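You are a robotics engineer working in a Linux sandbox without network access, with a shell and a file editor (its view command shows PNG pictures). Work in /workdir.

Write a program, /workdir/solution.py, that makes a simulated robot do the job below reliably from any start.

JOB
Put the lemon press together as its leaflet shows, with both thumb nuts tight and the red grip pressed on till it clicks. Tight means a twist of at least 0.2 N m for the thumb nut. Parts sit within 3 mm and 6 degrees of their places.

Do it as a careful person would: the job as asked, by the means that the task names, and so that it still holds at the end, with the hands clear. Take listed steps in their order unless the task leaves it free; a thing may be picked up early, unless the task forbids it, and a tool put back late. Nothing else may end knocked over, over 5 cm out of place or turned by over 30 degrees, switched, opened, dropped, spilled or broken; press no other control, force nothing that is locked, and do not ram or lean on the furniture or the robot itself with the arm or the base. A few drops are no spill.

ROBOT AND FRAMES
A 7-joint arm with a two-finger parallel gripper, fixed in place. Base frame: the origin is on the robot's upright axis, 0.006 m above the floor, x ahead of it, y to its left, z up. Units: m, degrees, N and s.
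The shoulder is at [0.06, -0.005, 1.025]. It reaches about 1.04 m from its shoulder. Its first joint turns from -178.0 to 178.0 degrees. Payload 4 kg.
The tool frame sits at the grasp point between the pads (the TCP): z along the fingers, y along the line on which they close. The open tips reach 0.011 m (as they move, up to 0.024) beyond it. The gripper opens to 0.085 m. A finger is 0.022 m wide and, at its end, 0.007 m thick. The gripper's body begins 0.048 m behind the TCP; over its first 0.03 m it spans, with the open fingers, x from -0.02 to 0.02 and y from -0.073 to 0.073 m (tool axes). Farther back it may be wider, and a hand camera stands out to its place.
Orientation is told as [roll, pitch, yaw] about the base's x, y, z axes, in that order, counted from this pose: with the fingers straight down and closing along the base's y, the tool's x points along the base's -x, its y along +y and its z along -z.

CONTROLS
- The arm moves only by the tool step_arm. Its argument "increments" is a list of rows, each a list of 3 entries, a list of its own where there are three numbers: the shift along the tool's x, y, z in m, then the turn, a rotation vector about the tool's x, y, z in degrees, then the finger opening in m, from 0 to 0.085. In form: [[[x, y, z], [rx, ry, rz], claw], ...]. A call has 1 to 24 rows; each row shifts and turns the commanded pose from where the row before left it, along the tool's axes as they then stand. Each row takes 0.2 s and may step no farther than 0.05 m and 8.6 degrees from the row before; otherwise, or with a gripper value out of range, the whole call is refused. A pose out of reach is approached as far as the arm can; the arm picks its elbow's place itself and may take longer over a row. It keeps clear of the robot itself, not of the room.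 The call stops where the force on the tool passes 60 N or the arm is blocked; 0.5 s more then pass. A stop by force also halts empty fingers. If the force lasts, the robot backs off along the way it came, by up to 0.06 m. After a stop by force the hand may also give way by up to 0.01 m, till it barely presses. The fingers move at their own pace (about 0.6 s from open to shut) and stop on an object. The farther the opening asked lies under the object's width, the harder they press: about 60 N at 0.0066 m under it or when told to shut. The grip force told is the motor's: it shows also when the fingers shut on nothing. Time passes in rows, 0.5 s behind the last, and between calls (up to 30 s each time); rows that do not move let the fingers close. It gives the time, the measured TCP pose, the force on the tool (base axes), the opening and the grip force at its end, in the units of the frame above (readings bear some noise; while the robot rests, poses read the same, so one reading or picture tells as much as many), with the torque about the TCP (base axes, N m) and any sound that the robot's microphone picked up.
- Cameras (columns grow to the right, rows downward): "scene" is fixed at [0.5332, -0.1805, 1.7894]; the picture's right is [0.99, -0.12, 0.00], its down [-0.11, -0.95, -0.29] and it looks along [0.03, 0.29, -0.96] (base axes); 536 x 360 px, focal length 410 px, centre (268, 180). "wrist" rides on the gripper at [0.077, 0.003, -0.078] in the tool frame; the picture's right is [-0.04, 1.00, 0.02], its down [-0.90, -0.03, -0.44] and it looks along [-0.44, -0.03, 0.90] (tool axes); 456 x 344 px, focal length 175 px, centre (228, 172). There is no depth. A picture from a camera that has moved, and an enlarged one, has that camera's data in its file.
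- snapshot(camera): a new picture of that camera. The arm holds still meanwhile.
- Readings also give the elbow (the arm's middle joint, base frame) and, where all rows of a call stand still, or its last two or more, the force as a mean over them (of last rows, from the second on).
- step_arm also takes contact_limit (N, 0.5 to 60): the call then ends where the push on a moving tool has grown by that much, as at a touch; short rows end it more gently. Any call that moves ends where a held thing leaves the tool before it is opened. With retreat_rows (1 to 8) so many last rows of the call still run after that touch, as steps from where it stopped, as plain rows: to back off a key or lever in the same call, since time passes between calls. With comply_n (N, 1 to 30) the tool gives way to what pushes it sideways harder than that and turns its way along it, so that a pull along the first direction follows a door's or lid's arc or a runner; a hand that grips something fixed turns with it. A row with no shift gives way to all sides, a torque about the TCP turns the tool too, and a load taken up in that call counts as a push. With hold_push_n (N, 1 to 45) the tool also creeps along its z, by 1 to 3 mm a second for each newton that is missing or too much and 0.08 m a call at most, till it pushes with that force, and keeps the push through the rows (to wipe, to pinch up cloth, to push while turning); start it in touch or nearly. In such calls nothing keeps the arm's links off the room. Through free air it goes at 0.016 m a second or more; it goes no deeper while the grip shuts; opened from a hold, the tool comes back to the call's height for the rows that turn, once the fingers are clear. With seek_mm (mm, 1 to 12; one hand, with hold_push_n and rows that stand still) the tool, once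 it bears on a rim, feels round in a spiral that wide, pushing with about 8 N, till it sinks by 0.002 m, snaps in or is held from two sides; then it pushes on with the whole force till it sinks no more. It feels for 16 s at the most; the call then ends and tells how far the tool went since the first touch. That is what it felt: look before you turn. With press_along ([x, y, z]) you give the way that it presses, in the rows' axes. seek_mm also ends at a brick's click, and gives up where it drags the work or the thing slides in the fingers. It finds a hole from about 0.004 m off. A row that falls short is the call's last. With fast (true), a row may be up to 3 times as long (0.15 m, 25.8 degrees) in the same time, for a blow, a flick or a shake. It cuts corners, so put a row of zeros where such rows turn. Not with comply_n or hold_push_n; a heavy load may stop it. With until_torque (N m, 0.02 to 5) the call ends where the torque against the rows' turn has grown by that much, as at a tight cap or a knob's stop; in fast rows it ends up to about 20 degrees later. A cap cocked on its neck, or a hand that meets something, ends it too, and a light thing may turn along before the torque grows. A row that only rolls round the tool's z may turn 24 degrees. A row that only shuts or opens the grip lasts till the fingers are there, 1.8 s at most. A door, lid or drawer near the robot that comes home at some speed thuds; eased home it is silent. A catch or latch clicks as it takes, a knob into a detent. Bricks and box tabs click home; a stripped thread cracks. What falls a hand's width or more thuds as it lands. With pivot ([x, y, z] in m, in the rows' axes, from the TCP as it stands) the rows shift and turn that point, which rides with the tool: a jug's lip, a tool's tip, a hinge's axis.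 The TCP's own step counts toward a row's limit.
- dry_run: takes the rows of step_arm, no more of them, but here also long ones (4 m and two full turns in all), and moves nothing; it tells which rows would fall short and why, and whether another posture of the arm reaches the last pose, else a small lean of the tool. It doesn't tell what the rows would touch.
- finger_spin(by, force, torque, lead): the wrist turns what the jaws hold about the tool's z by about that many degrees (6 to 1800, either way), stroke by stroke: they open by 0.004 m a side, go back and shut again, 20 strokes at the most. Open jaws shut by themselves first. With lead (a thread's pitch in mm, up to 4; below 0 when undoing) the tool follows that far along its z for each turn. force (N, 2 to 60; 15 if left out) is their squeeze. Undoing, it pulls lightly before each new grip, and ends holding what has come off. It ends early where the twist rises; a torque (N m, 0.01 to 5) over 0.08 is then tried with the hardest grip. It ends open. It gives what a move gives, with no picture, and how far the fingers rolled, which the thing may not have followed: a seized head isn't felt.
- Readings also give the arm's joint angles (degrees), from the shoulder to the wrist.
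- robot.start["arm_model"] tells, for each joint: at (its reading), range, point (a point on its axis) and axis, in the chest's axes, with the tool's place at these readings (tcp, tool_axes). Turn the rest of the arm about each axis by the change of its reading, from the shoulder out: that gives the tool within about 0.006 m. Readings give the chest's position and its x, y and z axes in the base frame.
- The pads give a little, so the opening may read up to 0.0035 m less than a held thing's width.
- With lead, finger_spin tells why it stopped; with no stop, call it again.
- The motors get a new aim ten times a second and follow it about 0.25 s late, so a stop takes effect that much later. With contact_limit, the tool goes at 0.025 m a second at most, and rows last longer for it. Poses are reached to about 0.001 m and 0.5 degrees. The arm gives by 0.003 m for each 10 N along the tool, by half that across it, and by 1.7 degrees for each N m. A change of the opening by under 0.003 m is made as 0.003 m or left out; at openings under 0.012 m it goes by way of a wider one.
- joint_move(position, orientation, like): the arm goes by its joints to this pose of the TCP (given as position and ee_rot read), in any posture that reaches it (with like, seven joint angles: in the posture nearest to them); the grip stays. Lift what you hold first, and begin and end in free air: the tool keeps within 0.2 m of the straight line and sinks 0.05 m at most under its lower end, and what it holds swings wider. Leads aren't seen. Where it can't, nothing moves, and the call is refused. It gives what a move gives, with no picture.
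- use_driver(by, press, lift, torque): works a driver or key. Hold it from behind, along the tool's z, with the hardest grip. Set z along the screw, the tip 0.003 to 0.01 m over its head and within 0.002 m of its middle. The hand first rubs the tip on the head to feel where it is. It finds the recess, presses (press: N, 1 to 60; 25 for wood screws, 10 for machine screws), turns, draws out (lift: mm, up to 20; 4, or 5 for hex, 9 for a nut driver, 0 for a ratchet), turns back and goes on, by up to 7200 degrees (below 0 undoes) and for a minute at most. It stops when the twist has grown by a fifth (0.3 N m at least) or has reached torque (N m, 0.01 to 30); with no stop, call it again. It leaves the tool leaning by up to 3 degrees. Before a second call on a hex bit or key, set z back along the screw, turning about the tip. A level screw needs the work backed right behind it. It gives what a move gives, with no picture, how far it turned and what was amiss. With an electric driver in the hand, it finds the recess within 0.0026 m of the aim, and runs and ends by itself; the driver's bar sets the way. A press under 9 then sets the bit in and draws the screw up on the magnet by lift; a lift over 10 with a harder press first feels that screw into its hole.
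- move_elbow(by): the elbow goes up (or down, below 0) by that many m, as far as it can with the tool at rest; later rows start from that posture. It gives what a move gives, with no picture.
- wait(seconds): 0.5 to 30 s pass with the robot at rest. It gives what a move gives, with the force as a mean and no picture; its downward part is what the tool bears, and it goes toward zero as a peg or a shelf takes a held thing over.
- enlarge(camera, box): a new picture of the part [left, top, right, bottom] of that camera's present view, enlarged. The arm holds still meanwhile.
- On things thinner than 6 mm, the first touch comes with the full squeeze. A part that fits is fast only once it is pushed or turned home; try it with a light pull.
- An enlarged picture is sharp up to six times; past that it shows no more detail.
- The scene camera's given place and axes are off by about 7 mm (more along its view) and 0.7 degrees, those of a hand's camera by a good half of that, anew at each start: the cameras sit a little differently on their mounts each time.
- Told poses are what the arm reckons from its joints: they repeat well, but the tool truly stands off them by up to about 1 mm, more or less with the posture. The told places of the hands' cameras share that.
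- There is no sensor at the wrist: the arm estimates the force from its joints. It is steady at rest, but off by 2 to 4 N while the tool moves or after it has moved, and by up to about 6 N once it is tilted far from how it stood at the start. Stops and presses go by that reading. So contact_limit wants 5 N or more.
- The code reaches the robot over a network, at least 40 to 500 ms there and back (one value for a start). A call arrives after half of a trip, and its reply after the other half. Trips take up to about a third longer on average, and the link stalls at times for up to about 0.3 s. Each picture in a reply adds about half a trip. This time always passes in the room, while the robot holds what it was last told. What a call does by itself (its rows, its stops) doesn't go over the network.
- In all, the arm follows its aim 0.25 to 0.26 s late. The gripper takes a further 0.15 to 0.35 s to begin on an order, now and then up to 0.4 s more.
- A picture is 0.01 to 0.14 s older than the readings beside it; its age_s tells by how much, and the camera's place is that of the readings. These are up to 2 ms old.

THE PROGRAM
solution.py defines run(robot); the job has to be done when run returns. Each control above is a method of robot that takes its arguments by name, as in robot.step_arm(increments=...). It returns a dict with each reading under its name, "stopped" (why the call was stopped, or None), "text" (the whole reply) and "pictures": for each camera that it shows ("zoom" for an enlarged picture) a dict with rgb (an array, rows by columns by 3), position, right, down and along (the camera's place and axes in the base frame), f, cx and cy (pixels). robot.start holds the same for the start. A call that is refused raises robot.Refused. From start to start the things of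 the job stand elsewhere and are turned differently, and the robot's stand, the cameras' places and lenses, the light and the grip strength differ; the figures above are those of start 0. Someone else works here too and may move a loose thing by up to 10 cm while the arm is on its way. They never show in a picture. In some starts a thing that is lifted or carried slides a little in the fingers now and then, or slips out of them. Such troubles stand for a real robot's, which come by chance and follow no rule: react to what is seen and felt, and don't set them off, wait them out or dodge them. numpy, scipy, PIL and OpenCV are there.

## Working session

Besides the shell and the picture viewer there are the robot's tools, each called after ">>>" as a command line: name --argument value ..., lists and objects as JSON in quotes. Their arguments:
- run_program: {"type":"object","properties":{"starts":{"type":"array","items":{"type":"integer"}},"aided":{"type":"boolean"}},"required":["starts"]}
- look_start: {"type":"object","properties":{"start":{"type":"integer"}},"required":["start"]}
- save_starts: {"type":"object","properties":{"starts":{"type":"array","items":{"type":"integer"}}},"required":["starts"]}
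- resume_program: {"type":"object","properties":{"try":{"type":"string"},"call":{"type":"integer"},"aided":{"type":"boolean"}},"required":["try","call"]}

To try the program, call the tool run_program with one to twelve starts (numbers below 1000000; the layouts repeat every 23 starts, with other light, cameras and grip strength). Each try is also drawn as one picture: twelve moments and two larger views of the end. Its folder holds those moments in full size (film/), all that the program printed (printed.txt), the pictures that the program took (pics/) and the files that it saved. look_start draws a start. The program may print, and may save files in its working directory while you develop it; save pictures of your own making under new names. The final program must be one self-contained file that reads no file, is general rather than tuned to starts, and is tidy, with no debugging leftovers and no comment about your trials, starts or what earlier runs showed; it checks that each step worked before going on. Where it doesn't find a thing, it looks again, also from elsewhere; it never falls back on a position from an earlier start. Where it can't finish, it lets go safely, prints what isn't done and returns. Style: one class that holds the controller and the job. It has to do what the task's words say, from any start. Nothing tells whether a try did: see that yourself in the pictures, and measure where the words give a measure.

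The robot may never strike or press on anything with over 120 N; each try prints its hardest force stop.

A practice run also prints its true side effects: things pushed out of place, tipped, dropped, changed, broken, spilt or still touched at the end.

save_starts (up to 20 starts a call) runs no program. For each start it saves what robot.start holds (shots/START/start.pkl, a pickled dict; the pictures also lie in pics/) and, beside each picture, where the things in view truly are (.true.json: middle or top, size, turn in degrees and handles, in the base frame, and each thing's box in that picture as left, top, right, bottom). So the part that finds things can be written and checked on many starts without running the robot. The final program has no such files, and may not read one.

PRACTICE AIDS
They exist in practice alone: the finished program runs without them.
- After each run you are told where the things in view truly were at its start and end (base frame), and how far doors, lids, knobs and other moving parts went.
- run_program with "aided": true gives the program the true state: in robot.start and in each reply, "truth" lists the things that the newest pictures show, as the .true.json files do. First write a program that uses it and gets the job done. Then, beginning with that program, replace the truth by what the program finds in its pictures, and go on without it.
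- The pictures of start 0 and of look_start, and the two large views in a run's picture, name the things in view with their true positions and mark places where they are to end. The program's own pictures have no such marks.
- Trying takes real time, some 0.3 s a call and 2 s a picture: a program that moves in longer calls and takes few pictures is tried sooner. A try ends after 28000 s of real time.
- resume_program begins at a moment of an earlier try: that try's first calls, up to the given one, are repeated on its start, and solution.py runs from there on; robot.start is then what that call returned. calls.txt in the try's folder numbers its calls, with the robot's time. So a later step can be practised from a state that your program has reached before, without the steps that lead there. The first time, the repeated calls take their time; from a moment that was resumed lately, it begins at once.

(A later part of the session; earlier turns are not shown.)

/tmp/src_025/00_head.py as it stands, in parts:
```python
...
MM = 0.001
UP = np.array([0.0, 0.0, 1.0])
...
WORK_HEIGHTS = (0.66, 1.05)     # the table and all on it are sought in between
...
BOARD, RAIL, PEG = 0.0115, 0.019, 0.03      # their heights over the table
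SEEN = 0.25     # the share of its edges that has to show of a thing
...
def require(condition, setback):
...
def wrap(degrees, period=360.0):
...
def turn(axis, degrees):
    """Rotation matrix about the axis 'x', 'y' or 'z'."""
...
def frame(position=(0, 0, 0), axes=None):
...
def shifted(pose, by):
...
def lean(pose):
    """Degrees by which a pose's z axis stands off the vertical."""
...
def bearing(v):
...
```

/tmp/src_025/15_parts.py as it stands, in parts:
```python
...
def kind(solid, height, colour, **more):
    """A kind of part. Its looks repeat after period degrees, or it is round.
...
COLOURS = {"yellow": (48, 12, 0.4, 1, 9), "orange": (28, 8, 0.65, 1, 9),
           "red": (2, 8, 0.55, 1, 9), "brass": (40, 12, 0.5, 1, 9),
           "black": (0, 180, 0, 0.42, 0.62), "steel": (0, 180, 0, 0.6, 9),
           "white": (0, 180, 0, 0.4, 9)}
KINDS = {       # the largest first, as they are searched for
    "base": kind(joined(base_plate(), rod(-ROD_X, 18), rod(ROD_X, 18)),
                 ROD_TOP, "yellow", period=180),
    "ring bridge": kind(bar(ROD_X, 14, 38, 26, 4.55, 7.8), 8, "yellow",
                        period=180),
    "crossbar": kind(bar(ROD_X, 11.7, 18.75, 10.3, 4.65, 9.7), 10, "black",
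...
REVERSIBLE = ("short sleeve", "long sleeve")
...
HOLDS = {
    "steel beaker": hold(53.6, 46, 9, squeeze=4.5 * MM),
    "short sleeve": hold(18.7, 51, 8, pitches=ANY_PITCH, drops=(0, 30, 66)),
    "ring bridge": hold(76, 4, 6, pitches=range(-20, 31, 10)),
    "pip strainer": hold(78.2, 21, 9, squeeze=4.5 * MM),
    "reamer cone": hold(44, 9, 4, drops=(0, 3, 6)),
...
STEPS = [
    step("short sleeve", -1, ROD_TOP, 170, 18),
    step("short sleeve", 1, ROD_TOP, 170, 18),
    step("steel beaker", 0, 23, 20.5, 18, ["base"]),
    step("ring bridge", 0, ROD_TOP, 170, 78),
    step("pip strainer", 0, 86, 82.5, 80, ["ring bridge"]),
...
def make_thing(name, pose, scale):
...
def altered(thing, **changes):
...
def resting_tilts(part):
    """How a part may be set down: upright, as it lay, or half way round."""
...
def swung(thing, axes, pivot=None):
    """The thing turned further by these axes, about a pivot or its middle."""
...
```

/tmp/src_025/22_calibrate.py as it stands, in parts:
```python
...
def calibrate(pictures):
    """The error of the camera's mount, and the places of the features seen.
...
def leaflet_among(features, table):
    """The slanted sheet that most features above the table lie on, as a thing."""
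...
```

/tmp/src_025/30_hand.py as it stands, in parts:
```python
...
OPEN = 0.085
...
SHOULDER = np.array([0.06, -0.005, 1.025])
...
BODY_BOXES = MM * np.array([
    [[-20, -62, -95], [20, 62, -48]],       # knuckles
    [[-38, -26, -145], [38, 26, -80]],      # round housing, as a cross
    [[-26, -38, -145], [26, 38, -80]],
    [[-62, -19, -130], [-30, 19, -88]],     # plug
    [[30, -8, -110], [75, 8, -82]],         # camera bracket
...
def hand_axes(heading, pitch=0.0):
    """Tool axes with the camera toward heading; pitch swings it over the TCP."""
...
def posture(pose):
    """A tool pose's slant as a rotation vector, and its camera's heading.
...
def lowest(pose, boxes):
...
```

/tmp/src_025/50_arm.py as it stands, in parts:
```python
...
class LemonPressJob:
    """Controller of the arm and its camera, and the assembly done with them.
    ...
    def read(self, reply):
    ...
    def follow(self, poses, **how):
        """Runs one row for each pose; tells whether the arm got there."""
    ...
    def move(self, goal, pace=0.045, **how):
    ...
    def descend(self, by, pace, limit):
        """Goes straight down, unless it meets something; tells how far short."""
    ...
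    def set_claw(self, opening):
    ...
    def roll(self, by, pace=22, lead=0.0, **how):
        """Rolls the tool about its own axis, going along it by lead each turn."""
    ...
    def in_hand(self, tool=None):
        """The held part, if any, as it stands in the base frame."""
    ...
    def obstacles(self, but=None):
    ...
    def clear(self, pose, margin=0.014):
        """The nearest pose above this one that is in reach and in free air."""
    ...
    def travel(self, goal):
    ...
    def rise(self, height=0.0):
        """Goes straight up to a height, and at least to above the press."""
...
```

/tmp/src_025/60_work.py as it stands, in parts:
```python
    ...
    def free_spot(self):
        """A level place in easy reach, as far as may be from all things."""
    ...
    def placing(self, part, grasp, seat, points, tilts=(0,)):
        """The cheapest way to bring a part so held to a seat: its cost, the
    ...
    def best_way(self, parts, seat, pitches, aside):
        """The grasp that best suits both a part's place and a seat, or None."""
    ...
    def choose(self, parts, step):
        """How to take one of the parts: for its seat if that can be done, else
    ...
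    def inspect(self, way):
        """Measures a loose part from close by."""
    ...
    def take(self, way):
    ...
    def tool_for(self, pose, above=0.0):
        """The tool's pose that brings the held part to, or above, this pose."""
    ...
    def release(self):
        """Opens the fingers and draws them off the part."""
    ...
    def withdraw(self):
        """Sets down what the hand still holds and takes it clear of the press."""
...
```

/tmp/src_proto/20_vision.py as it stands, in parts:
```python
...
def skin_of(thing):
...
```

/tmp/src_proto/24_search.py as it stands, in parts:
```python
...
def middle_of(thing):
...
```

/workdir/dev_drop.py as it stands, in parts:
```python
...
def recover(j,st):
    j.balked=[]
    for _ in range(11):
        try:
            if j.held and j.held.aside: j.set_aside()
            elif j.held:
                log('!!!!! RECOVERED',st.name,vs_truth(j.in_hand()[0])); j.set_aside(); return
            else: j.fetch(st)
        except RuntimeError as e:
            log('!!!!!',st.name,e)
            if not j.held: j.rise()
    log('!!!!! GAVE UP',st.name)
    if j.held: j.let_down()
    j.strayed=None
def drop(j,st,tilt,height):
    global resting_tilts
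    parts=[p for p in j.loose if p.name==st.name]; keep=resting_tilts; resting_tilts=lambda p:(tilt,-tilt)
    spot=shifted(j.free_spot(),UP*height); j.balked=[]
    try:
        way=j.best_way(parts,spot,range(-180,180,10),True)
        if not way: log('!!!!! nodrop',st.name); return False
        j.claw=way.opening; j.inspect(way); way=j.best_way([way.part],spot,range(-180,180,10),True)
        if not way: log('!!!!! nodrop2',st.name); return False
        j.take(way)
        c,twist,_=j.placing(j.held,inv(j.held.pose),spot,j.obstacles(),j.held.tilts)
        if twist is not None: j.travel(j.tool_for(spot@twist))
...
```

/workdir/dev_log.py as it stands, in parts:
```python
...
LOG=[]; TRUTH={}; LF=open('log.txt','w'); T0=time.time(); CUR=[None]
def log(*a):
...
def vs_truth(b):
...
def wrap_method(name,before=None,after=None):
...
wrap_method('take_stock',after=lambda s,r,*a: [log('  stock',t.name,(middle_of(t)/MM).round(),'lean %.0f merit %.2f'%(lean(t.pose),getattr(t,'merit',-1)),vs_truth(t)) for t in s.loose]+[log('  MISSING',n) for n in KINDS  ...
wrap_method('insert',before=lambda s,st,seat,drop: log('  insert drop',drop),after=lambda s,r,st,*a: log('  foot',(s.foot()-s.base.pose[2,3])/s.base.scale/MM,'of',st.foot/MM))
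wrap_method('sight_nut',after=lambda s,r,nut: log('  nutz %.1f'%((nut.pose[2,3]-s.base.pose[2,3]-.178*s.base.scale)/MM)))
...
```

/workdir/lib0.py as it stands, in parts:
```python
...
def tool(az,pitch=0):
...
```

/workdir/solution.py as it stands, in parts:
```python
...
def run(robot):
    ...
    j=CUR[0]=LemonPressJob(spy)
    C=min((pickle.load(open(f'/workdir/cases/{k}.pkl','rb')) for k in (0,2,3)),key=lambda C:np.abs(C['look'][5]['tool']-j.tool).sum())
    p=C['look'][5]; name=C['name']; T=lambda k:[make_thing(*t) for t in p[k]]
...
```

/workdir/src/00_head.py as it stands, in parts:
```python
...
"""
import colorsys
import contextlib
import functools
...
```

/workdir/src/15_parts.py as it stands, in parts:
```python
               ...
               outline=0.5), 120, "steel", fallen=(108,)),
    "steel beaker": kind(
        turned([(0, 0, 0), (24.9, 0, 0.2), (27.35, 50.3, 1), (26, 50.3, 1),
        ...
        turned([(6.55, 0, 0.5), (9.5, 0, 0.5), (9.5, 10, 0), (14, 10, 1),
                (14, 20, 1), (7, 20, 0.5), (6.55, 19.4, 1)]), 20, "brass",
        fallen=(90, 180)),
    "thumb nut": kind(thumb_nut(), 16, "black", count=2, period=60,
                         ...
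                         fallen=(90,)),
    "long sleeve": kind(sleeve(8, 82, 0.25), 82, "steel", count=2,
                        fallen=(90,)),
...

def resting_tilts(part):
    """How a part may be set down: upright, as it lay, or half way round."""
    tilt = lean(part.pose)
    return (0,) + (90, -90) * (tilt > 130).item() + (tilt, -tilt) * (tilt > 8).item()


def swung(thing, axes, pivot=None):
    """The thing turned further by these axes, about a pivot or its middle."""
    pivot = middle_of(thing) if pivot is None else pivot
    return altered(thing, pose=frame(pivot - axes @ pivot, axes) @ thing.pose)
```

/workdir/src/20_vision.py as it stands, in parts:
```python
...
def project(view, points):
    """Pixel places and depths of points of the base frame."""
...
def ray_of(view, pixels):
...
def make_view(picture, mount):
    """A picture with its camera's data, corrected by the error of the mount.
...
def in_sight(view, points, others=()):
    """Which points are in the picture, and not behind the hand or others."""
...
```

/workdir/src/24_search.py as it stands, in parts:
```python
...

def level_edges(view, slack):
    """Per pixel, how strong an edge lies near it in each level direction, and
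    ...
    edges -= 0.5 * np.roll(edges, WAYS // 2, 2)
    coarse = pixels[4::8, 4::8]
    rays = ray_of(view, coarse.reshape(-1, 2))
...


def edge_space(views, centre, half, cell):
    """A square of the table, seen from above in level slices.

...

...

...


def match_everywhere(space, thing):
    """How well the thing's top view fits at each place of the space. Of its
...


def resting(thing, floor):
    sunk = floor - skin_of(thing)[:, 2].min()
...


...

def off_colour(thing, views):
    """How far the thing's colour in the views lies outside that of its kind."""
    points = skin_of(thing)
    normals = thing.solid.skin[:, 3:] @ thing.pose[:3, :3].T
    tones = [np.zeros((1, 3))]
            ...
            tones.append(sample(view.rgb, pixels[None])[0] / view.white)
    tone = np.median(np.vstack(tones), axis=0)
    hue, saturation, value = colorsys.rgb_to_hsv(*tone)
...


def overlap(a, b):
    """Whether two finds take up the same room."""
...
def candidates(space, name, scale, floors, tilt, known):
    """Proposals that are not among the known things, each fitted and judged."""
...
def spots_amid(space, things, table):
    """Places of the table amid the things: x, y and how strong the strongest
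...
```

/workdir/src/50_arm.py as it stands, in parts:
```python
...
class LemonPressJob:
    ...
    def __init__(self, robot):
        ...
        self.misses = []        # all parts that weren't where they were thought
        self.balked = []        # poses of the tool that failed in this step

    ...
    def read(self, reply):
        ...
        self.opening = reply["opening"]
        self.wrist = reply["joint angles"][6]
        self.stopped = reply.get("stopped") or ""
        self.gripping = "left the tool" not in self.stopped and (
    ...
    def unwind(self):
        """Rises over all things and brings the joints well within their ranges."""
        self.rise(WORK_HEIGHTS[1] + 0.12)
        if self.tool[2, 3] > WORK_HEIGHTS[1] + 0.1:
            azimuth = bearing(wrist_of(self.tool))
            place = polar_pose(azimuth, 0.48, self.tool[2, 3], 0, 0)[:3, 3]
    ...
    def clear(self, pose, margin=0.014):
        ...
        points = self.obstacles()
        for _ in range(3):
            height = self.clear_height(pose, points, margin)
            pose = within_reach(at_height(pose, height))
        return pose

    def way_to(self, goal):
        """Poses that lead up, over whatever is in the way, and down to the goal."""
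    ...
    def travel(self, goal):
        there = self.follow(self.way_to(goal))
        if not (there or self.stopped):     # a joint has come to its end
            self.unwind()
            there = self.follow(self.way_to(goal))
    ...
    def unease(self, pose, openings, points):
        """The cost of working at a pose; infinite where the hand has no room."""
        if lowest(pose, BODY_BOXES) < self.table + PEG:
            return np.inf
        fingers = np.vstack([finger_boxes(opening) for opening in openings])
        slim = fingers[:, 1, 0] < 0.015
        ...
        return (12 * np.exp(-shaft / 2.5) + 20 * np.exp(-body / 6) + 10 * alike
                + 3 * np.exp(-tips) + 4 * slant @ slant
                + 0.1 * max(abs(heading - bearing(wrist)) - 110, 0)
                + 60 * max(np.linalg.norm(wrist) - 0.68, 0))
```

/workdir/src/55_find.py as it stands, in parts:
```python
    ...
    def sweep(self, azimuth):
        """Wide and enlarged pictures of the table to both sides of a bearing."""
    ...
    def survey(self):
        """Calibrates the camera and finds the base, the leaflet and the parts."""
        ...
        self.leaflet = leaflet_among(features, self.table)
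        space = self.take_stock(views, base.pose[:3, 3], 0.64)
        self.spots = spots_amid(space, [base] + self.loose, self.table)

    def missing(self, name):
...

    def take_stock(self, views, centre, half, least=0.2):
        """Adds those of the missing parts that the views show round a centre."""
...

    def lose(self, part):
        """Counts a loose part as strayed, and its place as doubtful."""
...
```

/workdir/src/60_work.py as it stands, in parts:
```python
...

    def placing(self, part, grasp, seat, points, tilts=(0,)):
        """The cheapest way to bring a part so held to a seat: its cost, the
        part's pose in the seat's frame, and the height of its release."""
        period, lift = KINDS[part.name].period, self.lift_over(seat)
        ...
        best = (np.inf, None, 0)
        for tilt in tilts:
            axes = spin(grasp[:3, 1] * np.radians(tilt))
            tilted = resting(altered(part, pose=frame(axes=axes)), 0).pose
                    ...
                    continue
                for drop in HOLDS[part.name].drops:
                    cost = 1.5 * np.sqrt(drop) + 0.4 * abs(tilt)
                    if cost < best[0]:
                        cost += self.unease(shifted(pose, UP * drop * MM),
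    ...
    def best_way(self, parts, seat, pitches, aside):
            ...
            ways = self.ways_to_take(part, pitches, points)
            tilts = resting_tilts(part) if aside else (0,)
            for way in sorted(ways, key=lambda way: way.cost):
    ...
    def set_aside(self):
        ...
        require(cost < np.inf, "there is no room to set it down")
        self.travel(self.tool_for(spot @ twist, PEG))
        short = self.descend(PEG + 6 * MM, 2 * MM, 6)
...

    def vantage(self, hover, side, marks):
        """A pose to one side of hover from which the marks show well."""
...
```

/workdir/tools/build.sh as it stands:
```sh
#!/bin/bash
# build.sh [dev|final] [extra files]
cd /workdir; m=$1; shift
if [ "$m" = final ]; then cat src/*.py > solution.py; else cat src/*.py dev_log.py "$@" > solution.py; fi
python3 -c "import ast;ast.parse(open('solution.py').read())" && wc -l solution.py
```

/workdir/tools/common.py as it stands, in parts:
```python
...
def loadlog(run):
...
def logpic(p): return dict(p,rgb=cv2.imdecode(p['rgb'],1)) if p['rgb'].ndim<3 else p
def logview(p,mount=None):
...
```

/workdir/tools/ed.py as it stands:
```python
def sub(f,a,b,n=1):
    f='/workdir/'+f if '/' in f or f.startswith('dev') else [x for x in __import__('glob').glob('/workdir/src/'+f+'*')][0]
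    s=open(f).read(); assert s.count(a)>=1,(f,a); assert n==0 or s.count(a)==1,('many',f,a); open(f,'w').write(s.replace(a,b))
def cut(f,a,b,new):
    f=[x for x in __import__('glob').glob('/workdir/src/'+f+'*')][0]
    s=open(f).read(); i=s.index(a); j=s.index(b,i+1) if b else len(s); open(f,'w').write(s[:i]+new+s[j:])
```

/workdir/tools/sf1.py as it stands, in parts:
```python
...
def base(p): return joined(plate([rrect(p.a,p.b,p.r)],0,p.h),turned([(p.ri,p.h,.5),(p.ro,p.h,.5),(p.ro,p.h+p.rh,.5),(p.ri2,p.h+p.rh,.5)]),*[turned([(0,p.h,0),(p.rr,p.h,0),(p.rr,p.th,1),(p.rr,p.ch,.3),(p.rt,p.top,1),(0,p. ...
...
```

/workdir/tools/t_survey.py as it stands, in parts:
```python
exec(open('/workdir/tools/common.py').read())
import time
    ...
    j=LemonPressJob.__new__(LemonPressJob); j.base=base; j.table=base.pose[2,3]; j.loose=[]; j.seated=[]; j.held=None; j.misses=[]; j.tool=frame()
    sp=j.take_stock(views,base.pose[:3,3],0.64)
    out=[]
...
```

```bash
cd /workdir && cp /tmp/src_025/10_shapes.py /tmp/src_025/20_vision.py src/ && cat > /tmp/e.py <<'E'
exec(open('/workdir/tools/ed.py').read())
old=open('/tmp/src_025/24_search.py').read()
cut('24','def match_everywhere','def resting',old[old.index('def match_everywhere'):old.index('def resting')])
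# ---- D
cut('24','    coarse = pixels[4::8, 4::8]','def edge_space','''    counts = worth_of_pixels(view)
    return np.round(100 * np.dstack([edges * counts, counts])).astype(np.int8)


''')
sub('24','def level_edges','''def worth_of_pixels(view):
    """How much each pixel counts: the more, the more steeply it looks down."""
    height, width = view.rgb.shape[:2]
    coarse = np.mgrid[4:width:8, 4:height:8].T
    rays = ray_of(view, coarse.reshape(-1, 2))
    counts = in_sight(view, view.eye + 0.4 * rays) * np.maximum(-rays[:, 2], 0) ** 3
    return cv2.resize(counts.reshape(coarse.shape[:2]).astype(np.float32),
                      (width, height))[..., None]


def level_edges''')
cut('24','def edge_space','def match_everywhere','''def from_above(space, images, height):
    """The weighted mean of one image for each view of a space, as cast on a
    level plane. Their last channels are the weights, in percent."""
    total = np.zeros((space.size, space.size, images[0].shape[2]), np.int16)
    for view, image in zip(space.views, images):
        lens = np.c_[view.f * np.eye(3, 2), np.r_[view.centre, 1]]
        plane = np.c_[space.cell * np.eye(3, 2), np.r_[space.corner, height] - view.eye]
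        total += cv2.warpPerspective(
            image, lens @ view.axes @ plane, total.shape[:2],
            flags=cv2.INTER_NEAREST | cv2.WARP_INVERSE_MAP)
    share = total[..., :-1] * (np.float32(100) / (total[..., -1:] + 40))
    return share.transpose(2, 0, 1).astype(np.int8, order="C")


def edge_space(views, centre, half, cell):
    """A square of the table, seen from above in level slices.

    An edge that truly lies at a slice's height shows there in all the views.
    """
    square = SimpleNamespace(views=views, corner=centre[:2] - half,
                             size=int(2 * half / cell), cell=cell)
    edges = [level_edges(view, 0.6 * cell) for view in views]
    return altered(square, layer=functools.lru_cache(None)(
        lambda index: from_above(square, edges, 2 * cell * index)))


''')
cut('24','def off_colour','    points = skin_of(thing)\n    normals','''def colour_error(tones, name):
    """How far the tones of an image lie outside the colour of a kind of part."""
    hue, saturation, value = cv2.split(
        cv2.cvtColor(np.float32(tones), cv2.COLOR_RGB2HSV))
    usual, spread, palest, deepest, lightest = COLOURS[KINDS[name].colour]
    return (np.maximum(abs(wrap(hue - usual)) - spread, 0) / 100 + np.max(
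        [palest - saturation, saturation - deepest, value - lightest], 0, initial=0))


def off_colour(thing, views):
    """How far the thing's colour in the views lies outside that of its kind."""
''')
cut('24','    tone = np.median(np.vstack(tones), axis=0)','def overlap','''    return colour_error([[np.median(np.vstack(tones), axis=0)]], thing.name).item()


def odd_spots(space, name, height, known):
    """Places where something unknown that has a kind's colour stands out from
    the ground, the plainest first."""
    images = []
    for view in space.views:
        ground = cv2.medianBlur(view.rgb, 2 * int(0.12 * view.f) + 1) + 0.0
        odd = (view.rgb - ground) / (ground + 30)
        odd = {"steel": odd, "black": -odd}.get(KINDS[name].colour, abs(odd))
        odd = odd.max(2).clip(0, 1) - 4 * colour_error(view.rgb / view.white, name)
        counts = 100 * worth_of_pixels(view)[..., 0]
        for thing in known:
            outline = project(view, skin_of(thing))[0].clip(-3000, 3000)
            cv2.fillConvexPoly(counts, cv2.convexHull(np.int32(outline)), 0)
        counts = cv2.erode(counts, None, iterations=3)
        images.append(np.dstack([odd.clip(0) * counts, counts]).astype(np.int8))
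    odd = cv2.GaussianBlur(np.float32(from_above(space, images, height)[0]),
                           (0, 0), 0.01 / space.cell)
    cells = np.mgrid[:space.size, :space.size].T
    places = space.corner + cells * space.cell
    odd *= abs(np.linalg.norm(places - SHOULDER[:2], axis=2) - 0.65) < 0.35
    odd *= np.exp(-4 * np.square(cells / space.size - 0.5).sum(2))
    while odd.max() > 2:
        spot = cv2.minMaxLoc(odd)[3]
        yield np.r_[places[spot[::-1]], height]
        cv2.circle(odd, spot, int(0.05 / space.cell), 0, -1)


''')
sub('00','import colorsys\n','')
cut('55','    def take_stock','    def lose(','''    def finds(self, space, name, tilts, least):
        """The missing parts of a kind that a space shows at these tilts."""
        floors = self.table + np.array(
            [0, BOARD, RAIL] if KINDS[name].period == 180 else [0, BOARD])
        found = [part for tilt in tilts for part in candidates(
            space, name, self.base.scale, floors, tilt, self.seated + self.loose)]
        for part in found:
            part.merit -= 0.1 * sum(overlap(other, part) for other in [self.base] + [
                miss for miss in self.misses if miss.name == name])
        parts = []
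        for part in sorted(found, key=lambda part: -part.merit):
            if part.merit > least and not any(overlap(part, other) for other in
                                              parts + self.seated + self.loose):
                parts.append(part)
        return parts[:self.missing(name)]

    def look_round(self, spot, zoom=1.5):
        """Views from above of the table round a spot."""
        spot = np.r_[spot[:2], self.table + RAIL]
        azimuth = bearing(spot - SHOULDER)
        side = np.copysign(1, posture(self.aim)[1] - azimuth)
        views = []
        for out, aside in ((-1, -1), (1, -1), (1, 0), (-1, 0), (-1, 1), (1, 1)):
            offset = turn("z", azimuth) @ [0.06 * out, 0.1 * (aside - side), 0.27]
            self.travel(self.clear(frame(spot + offset,
                                         hand_axes(azimuth + 90 * side, 15))))
            views.append(self.view(spot, zoom))
        return views

    def look_closely(self, name, spot):
        """Looks for a missing part at a spot, however it may lie there."""
        zoom = min(0.5 / np.ptp(KINDS[name].solid.skin[:, :3], axis=0).max(), 6)
        space = edge_space(self.look_round(spot, zoom), spot, 0.6 / zoom, 2 * MM)
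        parts = self.finds(space, name, KINDS[name].tilts + KINDS[name].fallen, 0.4)
        self.loose += parts or self.finds(space, name, range(0, 181, 18), SEEN)

    def comb(self, space, name):
        """Looks closely at the likeliest places of a space for a missing part."""
        known = [thing for thing in self.seated + self.loose + [self.leaflet] if thing]
        spots = itertools.chain(
            map(middle_of, self.finds(space, name, KINDS[name].tilts, 0.15)),
            odd_spots(space, name, self.table + RAIL, known))
        fresh = (spot for spot in spots if not any(
            np.hypot(*(spot - other)[:2]) < 0.025 for other in self.empty[name]))
        for spot in itertools.islice(fresh, 4):
            self.look_closely(name, spot)
            if not self.missing(name):
                return
            self.empty[name].append(spot)

    def search(self, name):
        """Looks for a missing part near where it last was, then everywhere."""
        strayed, self.strayed = self.strayed, None
        if strayed:
            spot = strayed.pose[:3, 3]
            self.comb(edge_space(self.look_round(spot), spot, 0.26, 2 * MM),
                      strayed.name)
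        if self.missing(name):
            spot = self.base.pose[:3, 3]
            _, tiles = self.sweep(bearing(spot - SHOULDER) + np.random.uniform(-9, 9))
            views = [make_view(tile, self.mount) for tile in tiles]
            self.comb(edge_space(views, spot, 0.7, 2 * MM), name)

''')
sub('55','''        space = self.take_stock(views, base.pose[:3, 3], 0.64)
        self.spots = spots_amid(space, [base] + self.loose, self.table)
''','''        self.take_stock(edge_space(views, base.pose[:3, 3], 0.64, 2 * MM))

    def take_stock(self, space):
        for name in filter(self.missing, KINDS):
            self.loose += self.finds(space, name, KINDS[name].tilts, 0.2)
        for name in filter(self.missing, KINDS):
            self.comb(space, name)
        self.spots = spots_amid(space, [self.base] + self.loose, self.table)
''')
sub('50','''        self.balked = []        #''','''        self.empty = {name: [] for name in KINDS}   # spots searched in vain
        self.balked = []        #''')
# ---- B
sub('50','''        self.wrist = reply["joint angles"][6]
''','''        *_, twist, bend, self.wrist = reply["joint angles"]
        self.contorted = abs(twist) > 90 and bend < -30
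''')
cut('50','        self.rise(WORK_HEIGHTS[1] + 0.12)','            azimuth = bearing(wrist_of','''        for _ in range(3):
            self.rise(WORK_HEIGHTS[1] + 0.12)
            if self.tool[2, 3] < WORK_HEIGHTS[1] + 0.1:
                self.roll(self.wrist / 2)
        if self.tool[2, 3] > WORK_HEIGHTS[1] + 0.02:
''')
sub('50','''        if not (there or self.stopped):     # a joint has come to its end
''','''        if self.contorted or not (there or self.stopped):   # a joint is at its end
''')
# ---- A, C
cut('15','def resting_tilts','def swung','''def resting_tilts(part):
    """The tilts at which a part may be set down: upright, as it lay, or turned
    up part of the way, from where it tips onto a face."""
    tilt = lean(part.pose)
    tilts = [] if part.name in REVERSIBLE else list(range(10, min(int(tilt), 111), 10))
    return [0] + [side * each for each in tilts + [tilt] if each > 8
                  for side in (1, -1)]


''')
sub('15','''"brass",
        fallen=(90, 180))''','''"brass",
        fallen=(66, 90, 180))''')
sub('50','''        if lowest(pose, BODY_BOXES) < self.table + PEG:
            return np.inf
''','''        over_table = lowest(pose, BODY_BOXES) - self.table
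        if over_table < BOARD + 3 * MM:
            return np.inf
''')
sub('50','''                + 3 * np.exp(-tips) + 4 * slant @ slant
''','''                + 3 * np.exp(-tips) + 4 * slant @ slant + 8 * (over_table < PEG)
''')
sub('60','''                for drop in HOLDS[part.name].drops:
                    cost = 1.5 * np.sqrt(drop) + 0.4 * abs(tilt)
''','''                for drop in (0, 10) if tilts else HOLDS[part.name].drops:
                    cost = 1.5 * np.sqrt(drop) + 0.2 * abs(tilt) + tilt ** 2 / 200
''')
sub('60','points, tilts=(0,)):','points, tilts=None):')
sub('60','''        part's pose in the seat's frame, and the height of its release."""''','''        part's pose in the seat's frame, and the height of its release. Tilts
        are given where the seat is a spot of the table."""''')
sub('60','        for tilt in tilts:\n            axes = spin','        for tilt in tilts or [0]:\n            axes = spin')
sub('60','if aside else (0,)','if aside else None')
cut('60','        self.travel(self.tool_for(spot @ twist, PEG))','    def vantage','''        self.travel(self.tool_for(spot @ twist, 2 * PEG))
        require(self.descend(PEG, 5 * MM, 9) < 3 * MM, "the spot is not free")
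        room = lowest(self.tool, BODY_BOXES) - self.table - 3 * MM
        self.descend(min(PEG + 6 * MM, room), 2 * MM, 6)
        require(skin_of(*self.in_hand())[:, 2].min() > self.table - 4 * MM,
                "nothing bears it")
        part = self.release()
        if lean(part.pose) < 8:
            self.loose.append(part)
        else:
            self.strayed = part

''')
sub('dev_log.py',"wrap_method('insert'","""wrap_method('finds',after=lambda s,r,sp,name,tilts,least: least!=.2 and log('  finds',name,'p%d'%(len(LOG)-1),'least',least,'cpu',int(time.process_time()),*[f'lean {lean(t.pose):.0f} merit {t.merit:.2f} '+vs_truth(t) for t in r]))
wrap_method('insert'""")
E
python3 /tmp/e.py
sed -i 's/sp=j.take_stock(views,base.pose\[:3,3\],0.64)/j.comb=lambda *a:0; j.take_stock(edge_space(views,base.pose[:3,3],0.64,2*MM))/' tools/t_survey.py
cat > tools/t_fall.py <<'E'
exec(open('/workdir/tools/common.py').read())
import time
def job(V):
    j=LemonPressJob.__new__(LemonPressJob); j.base,*j.seated=V[0].press; j.table=j.base.pose[2,3]; j.loose=list(V[0].loose); j.held=None; j.misses=[]; j.tool=frame(); j.leaflet=None; j.empty={n:[] for n in KINDS}; return j
truth=lambda V,name:[q for q in V[-1].truth[name] if not any(np.linalg.norm(middle_of(t)-q['centre'])<.01 for t in V[0].loose+V[0].press)][0]
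for a in sys.argv[1:]:
    k=int(a.rstrip('s')); C=pickle.load(open(f'/workdir/cases/{k}.pkl','rb')); name=C['name']
    V=[logview(p) for p in ([p for i,p in enumerate(C['sweep']) if i%3] if a[-1]=='s' else C['look'])]
    j=job(V); tr=truth(V,name); t0=time.time()
    if 'leaflet' not in C:
        l=leaflet_among(calibrate([dict(logpic(p),load=[]) for p in C['survey']])[1],j.table); C['leaflet']=l and (l.pose,l.solid.skin,l.scale); pickle.dump(C,open(f'/workdir/cases/{k}.pkl','wb'))
    if C['leaflet']: j.leaflet=SimpleNamespace(pose=C['leaflet'][0],solid=SimpleNamespace(skin=C['leaflet'][1]),scale=C['leaflet'][2])
    sp=edge_space(V,j.base.pose[:3,3],.7,2*MM) if a[-1]=='s' else edge_space(V,np.array(tr['centre'])+.06,.26,2*MM)
    out=[]; j.look_closely=lambda n,s:out.append(round(np.hypot(*(s-tr['centre'])[:2])/MM))
    j.comb(sp,name); j.comb(sp,name); print(a,C['run'],name,tr['tilt'],out,round(time.time()-t0),flush=True)
for run,name in (('026_75','long sleeve'),('027_73','steel beaker'),('028_71','steel beaker')):
    V=[logview(p) for p in loadlog(run)[2::3]]; j=job(V); tr=truth(V,name); j.look_round=lambda *a:V; t0=time.time()
    j.look_closely(name,np.array(tr['centre'])); t=j.loose[-1]; print(run,t.name,t.merit,lean(t.pose),(middle_of(t)-tr['centre'])/MM,time.time()-t0); j.loose.pop()
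    t0=time.time(); t,=j.finds(edge_space(V,np.array(tr['centre']),.1,2*MM),name,range(0,181,18),SEEN); print(t.merit,lean(t.pose),time.time()-t0)
E
timeout 560 python3 tools/t_fall.py 0 1 2 3 4 5 6 7 9 10 0s 3s
```

```text
0 025_75 long sleeve 90 [17, 33, 292, 248, 164, 138, 91, 271] 4
1 025_77 long sleeve 90 [9, 41, 122, 239, 240, 192, 152, 164] 3
2 025_71 steel beaker 87 [3, 48, 143, 75, 222, 244, 57, 272] 4
3 025_73 steel beaker 87 [11, 43, 129, 164, 178, 202, 82, 189] 3
4 025_79 steel beaker 180 [3, 313, 234, 247, 220, 256, 184, 250] 4
5 025_71 palm grip 180 [1] 4
6 025_71 domed plunger 108 [150, 18, 33, 90, 77, 171, 109, 142] 4
7 025_73 domed plunger 108 [34, 18, 215, 139, 112, 164, 103, 129] 4
9 024_47 thumb nut 180 [2, 155, 176, 197, 146, 259, 203, 76] 4
10 024_34 short sleeve 0 [0, 200, 77, 142, 210, 315, 272, 301] 3
0s 025_75 long sleeve 90 [414, 177, 11, 290, 383, 336, 246, 588] 3
3s 025_73 steel beaker 87 [253, 11, 250, 138, 810, 428, 353, 439] 4
026_75 long sleeve 0.5167775116340443 90.45705092801953 [ 0.5067 -0.0772 -0.5496] 1.1025447845458984
0.5167775116340443 90.45705092801953 3.494776487350464
027_73 steel beaker 0.6008522386799181 87.76653974295483 [-0.1661 -2.322  -0.676 ] 1.8328149318695068
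0.6014841139717019 87.76287381329018 7.785104751586914
028_71 steel beaker 0.6097878429452467 86.8862023351182 [ 0.1473 -2.4621 -0.4479] 1.9273231029510498
0.6101665822526702 86.89722370398967 7.8621909618377686
```

```bash
cd /workdir && (timeout 570 python3 tools/t_survey.py 024_29 024_32 024_33 024_34 > /tmp/s1.txt 2>&1 &  timeout 570 python3 tools/t_survey.py 024_46 024_47 024_49 024_50 > /tmp/s2.txt 2>&1; wait); cat /tmp/s1.txt /tmp/s2.txt | grep -v "^==" | cut -c1-420
```

```text
   base 0.52 e0.9 | bridge 0.61 e0.5 | crossbar 0.50 e0.4 | strainer 0.67 e1.6 | plunger 0.31 e1.0 | beaker 0.51 e1.4 | grip 0.63 e1.6 lean 55/0 | cone 0.52 e0.3 | bush 0.45 e0.8 | nut 0.47 e0.9 | nut 0.42 e0.9 | sleeve 0.48 e0.6 | sleeve 0.45 e0.5 | sleeve 0.47 e0.2 | sleeve 0.35 e0.4 MISSING []
   base 0.51 e0.9 | bridge 0.57 e0.2 | crossbar 0.46 e0.5 | strainer 0.62 e1.0 | plunger 0.38 e2.1 | beaker 0.50 e2.0 | grip 0.76 e7.7 | cone 0.52 e0.8 | bush 0.41 e0.4 | nut 0.38 e0.8 | nut 0.36 e1.0 | sleeve 0.40 e0.9 | sleeve 0.39 e0.8 | sleeve 0.36 e0.9 | sleeve 0.32 e0.7 MISSING []
   base 0.52 e1.6 | bridge 0.59 e0.6 | crossbar 0.48 e1.8 | strainer 0.60 e1.6 | plunger 0.45 e1.7 | beaker 0.53 e1.6 | grip 0.67 e2.1 | cone 0.60 e1.6 | bush 0.44 e1.8 | nut 0.44 e1.5 | nut 0.39 e1.7 | sleeve 0.48 e0.6 | sleeve 0.46 e0.9 | sleeve 0.34 e0.7 | sleeve 0.32 e1.8 MISSING []
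   base 0.54 e0.8 | bridge 0.62 e1.1 | crossbar 0.51 e0.9 | strainer 0.62 e1.7 | plunger 0.48 e1.3 | beaker 0.57 e1.6 | grip 0.70 e1.7 lean 40/0 | cone 0.40 e9.3 | bush 0.46 e1.5 | nut 0.43 e0.4 | nut 0.42 e1.3 | sleeve 0.54 e0.8 | sleeve 0.53 e0.4 | sleeve 0.42 e0.4 | sleeve 0.36 e0.1 MISSING []
   base 0.55 e1.0 | bridge 0.55 e1.0 | crossbar 0.47 e2.6 | strainer 0.59 e0.6 | plunger 0.37 e1.0 | beaker 0.48 e1.2 | grip 0.59 e1.4 | cone 0.67 e1.7 | bush 0.44 e1.1 | nut 0.38 e1.9 | nut 0.37 e1.4 | sleeve 0.36 e0.9 | sleeve 0.27 e1.1 | sleeve 0.36 e0.7 | sleeve 0.30 e0.1 MISSING []
   base 0.51 e1.3 | bridge 0.55 e1.1 | crossbar 0.45 e2.2 lean 5/4 | strainer 0.57 e1.0 | plunger 0.35 e0.9 | beaker 0.46 e1.3 | grip 0.68 e1.6 | cone 0.64 e1.1 | bush 0.39 e1.0 | nut 0.40 e0.8 | nut 0.20 e2.8 lean 0/25 | sleeve 0.48 e1.0 | sleeve 0.40 e0.4 | sleeve 0.34 e0.7 | sleeve 0.24 e0.2 MISSING []
   base 0.51 e1.3 | bridge 0.59 e0.9 | crossbar 0.43 e1.6 | strainer 0.63 e2.1 | plunger 0.33 e1.8 | beaker 0.55 e0.9 | grip 0.67 e1.4 | cone 0.58 e1.3 | bush 0.50 e12.4 | nut 0.40 e1.3 | nut 0.38 e1.7 | sleeve 0.55 e2.0 | sleeve 0.47 e2.0 | sleeve 0.42 e0.7 | sleeve 0.36 e0.6 MISSING []
   base 0.55 e0.2 | bridge 0.66 e0.9 | crossbar 0.50 e0.9 | strainer 0.58 e0.6 | plunger 0.42 e1.0 | beaker 0.55 e2.0 | grip 0.71 e1.3 lean 46/0 | cone 0.51 e4.2 lean 0/18 | bush 0.47 e1.6 | nut 0.47 e0.7 | nut 0.42 e0.4 | sleeve 0.41 e0.9 | sleeve 0.41 e0.5 | sleeve 0.36 e0.9 | sleeve 0.25 e1.2 MISSING []
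```

```bash
cd /workdir && cat > tools/t_turn.py <<'E'
exec(open('/workdir/tools/common.py').read())
import time
S=pickle.load(open('/workdir/runs/024_start47/states.pkl','rb')); s=S[min(S)]; T=lambda k:[make_thing(*t) for t in s[k]]
for name,tilt in [('thumb nut',180),('thumb nut',90),('guide bush',180),('guide bush',90),('guide bush',66),('palm grip',180),('palm grip',90),('palm grip',47),('reamer cone',95),('pip strainer',180),('steel beaker',87),('steel beaker',180),('domed plunger',108),('long sleeve',90),('short sleeve',90)]:
    j=LemonPressJob.__new__(LemonPressJob); j.aim=j.tool=s['aim']; j.table=s['table']; j.spots=s['spots'].copy(); j.base,*j.seated=T('press'); j.loose=[t for t in T('loose') if t.name!=name]; j.leaflet=j.strayed=j.held=None; j.balked=[]; j.misses=[]
    spot=j.free_spot(); p=resting(swung(make_thing(name,spot,j.base.scale),turn('z',70)@turn('y',tilt)),j.table); j.loose.append(p); t0=time.time()
    try: w=j.choose([p],next(x for x in STEPS if x.name==name))
    except RuntimeError as e: print(name,tilt,e); continue
    c,tw,d=j.placing(w.part,w.grasp,j.free_spot(),j.obstacles(but=p),resting_tilts(p))
    print(name,tilt,'->',w.part.name,'aside',w.aside,'pitch',w.pitch,'cost %.0f'%w.cost,'slant %.0f'%(180-lean(w.pose@w.grasp)),'tilt',tw is not None and round(lean(tw)),'drop',d,'t %.1f'%(time.time()-t0),flush=True)
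E
timeout 500 python3 tools/t_turn.py
```

```text
thumb nut 180 -> thumb nut aside True pitch -130 cost 77 slant 50 tilt 100 drop 0.0 t 0.7
thumb nut 90 -> thumb nut aside True pitch 60 cost 8 slant 30 tilt 10 drop 0.0 t 1.0
guide bush 180 -> guide bush aside True pitch 150 cost 77 slant 30 tilt 100 drop 0.0 t 0.7
guide bush 90 -> guide bush aside True pitch 60 cost 7 slant 30 tilt 10 drop 0.0 t 1.1
guide bush 66 -> guide bush aside True pitch 40 cost 3 slant 26 tilt 0 drop 0.0 t 0.6
palm grip 180 -> palm grip aside True pitch 150 cost 73 slant 30 tilt 90 drop 0.0 t 0.7
palm grip 90 -> palm grip aside True pitch 60 cost 7 slant 30 tilt 10 drop 0.0 t 1.0
palm grip 47 -> palm grip aside True pitch 30 cost 2 slant 17 tilt 0 drop 0.0 t 0.5
reamer cone 95 -> reamer cone aside True pitch 60 cost 8 slant 35 tilt 10 drop 0.0 t 1.2
pip strainer 180 -> pip strainer aside True pitch -180 cost 105 slant 0 tilt 110 drop 0.01 t 0.1
steel beaker 87 -> steel beaker aside True pitch 60 cost 10 slant 27 tilt 0 drop 0.0 t 1.3
steel beaker 180 -> steel beaker aside True pitch 170 cost 96 slant 10 tilt 110 drop 0.01 t 0.3
domed plunger 108 -> domed plunger aside True pitch 80 cost 13 slant 28 tilt 0 drop 0.0 t 0.9
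long sleeve 90 -> long sleeve aside False pitch -60 cost 13 slant 30 tilt 0 drop 0.0 t 0.1
short sleeve 90 -> short sleeve aside False pitch 70 cost 11 slant 20 tilt 0 drop 0.01 t 0.2
```

```bash
cd /workdir && grep -h "stock guide\|stock reamer\|stock palm" runs/024_start{49,34,32}/log.txt | head -12 | cut -c1-130; cat > /tmp/e.py <<'E'
exec(open('/workdir/tools/ed.py').read())
s=open('/workdir/dev_drop.py').read()
s=s[:s.index('def drop(')]+'''def drop(j,st,tilts,height):
    global resting_tilts
    parts=[p for p in j.loose if p.name==st.name and not any(p is h for h in j.hide)]; keep=resting_tilts
    spot=shifted(j.free_spot(),UP*height); j.balked=[]
    def plan(parts):
        global resting_tilts
        for tilt in tilts:
            resting_tilts=lambda p:(tilt,-tilt)
            way=j.best_way(parts,spot,range(-180,180,10),True)
            if way: log('  droptilt',tilt); return way
        log('!!!!! nodrop',st.name)
    try:
        way=plan(parts)
        if not way: return False
        j.claw=way.opening; j.inspect(way); way=plan([way.part])
        if not way: return False
        j.take(way)
        c,twist,_=j.placing(j.held,inv(j.held.pose),spot,j.obstacles(),j.held.tilts)
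        if twist is not None: j.travel(j.tool_for(spot@twist,.01))
        part,=j.in_hand(); j.held=None; j.set_claw(OPEN); j.follow([j.aim]*3); j.move(j.aim@frame(-UP*.04),.02); j.rise(); j.strayed=part
        j.hide=[p for p in j.loose if p.name==st.name]
    except RuntimeError as e:
        log('!!!!! dropfail',e); j.hide=[]
        if j.held: j.held.tilts=[0,10,-10,20,-20,30,-30]
        else: j.rise()
    finally: resting_tilts=keep
    return True
def main(j):
    j.survey(); inner=j.choose
    j.choose=lambda parts,st: inner([p for p in parts if not any(p is h for h in j.hide)] or parts,st)
    k=int(j.base.pose[0,3]*1e5)%2; T=(170,150,130,110,95,80,60,0)
    for name,tilts,h,want in [('thumb nut',T,.01,150),('guide bush',T,.01,150),('palm grip',T,.01,150)]+[[('reamer cone',T[2:],.02,60),('long sleeve',(70,50,30),.03,60)],[('steel beaker',T[4:],.01,60),('short sleeve',(70,50,30),.05,60)]][k]:
        st=next(s for s in STEPS if s.name==name); j.tag=name.split()[-1]; log('=====',name); j.hide=[]
        for n in range(3):
            if not drop(j,st,tilts,h) or j.held: break
            try: j.search(name)
            except RuntimeError as e: log('!!!!!',e)
            if max(q['tilt'] for q in TRUTH[name])>want: break
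        log('!!!!! START',name,[q['tilt'] for q in TRUTH[name]]); recover(j,st)
    j.withdraw()
'''
open('/workdir/dev_drop.py','w').write(s.replace('range(11)','range(13)'))
E
python3 /tmp/e.py; tools/build.sh dev dev_drop.py
```

```text
  stock palm grip [653.   5. 766.] lean 42 merit 0.41 vs truth [-0.6 -0.   7.7] tilt 0
  stock reamer cone [751. -19. 762.] lean 0 merit 0.30 vs truth [-0.6  2.7 -0.2] tilt 0
  stock guide bush [812.  82. 757.] lean 0 merit 0.21 vs truth [-3.5 -0.3  2.8] tilt 0
  stock palm grip [653.   5. 766.] lean 42 merit 0.41 vs truth [-0.6 -0.   7.7] tilt 0
  stock guide bush [812.  82. 757.] lean 0 merit 0.21 vs truth [-3.5 -0.3  2.8] tilt 0
  stock palm grip [653.   5. 766.] lean 42 merit 0.41 vs truth [-0.6 -0.   7.7] tilt 0
  stock guide bush [812.  82. 757.] lean 0 merit 0.21 vs truth [-3.5 -0.3  2.8] tilt 0
  stock palm grip [ 493. -434.  775.] lean 40 merit 0.68 vs truth [ 1.2 -1.2  0.5] tilt 0
  stock reamer cone [ 517. -610.  771.] lean 0 merit 0.40 vs truth [ 3.1 -3.9 -8.1] tilt 0
  stock guide bush [ 718. -461.  758.] lean 0 merit 0.46 vs truth [ 0.7 -1.2 -1.3] tilt 0
  stock palm grip [ 493. -434.  775.] lean 40 merit 0.68 vs truth [ 1.2 -1.2  0.5] tilt 0
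  stock reamer cone [ 517. -610.  771.] lean 0 merit 0.40 vs truth [ 3.1 -3.9 -8.1] tilt 0
2347 solution.py
```

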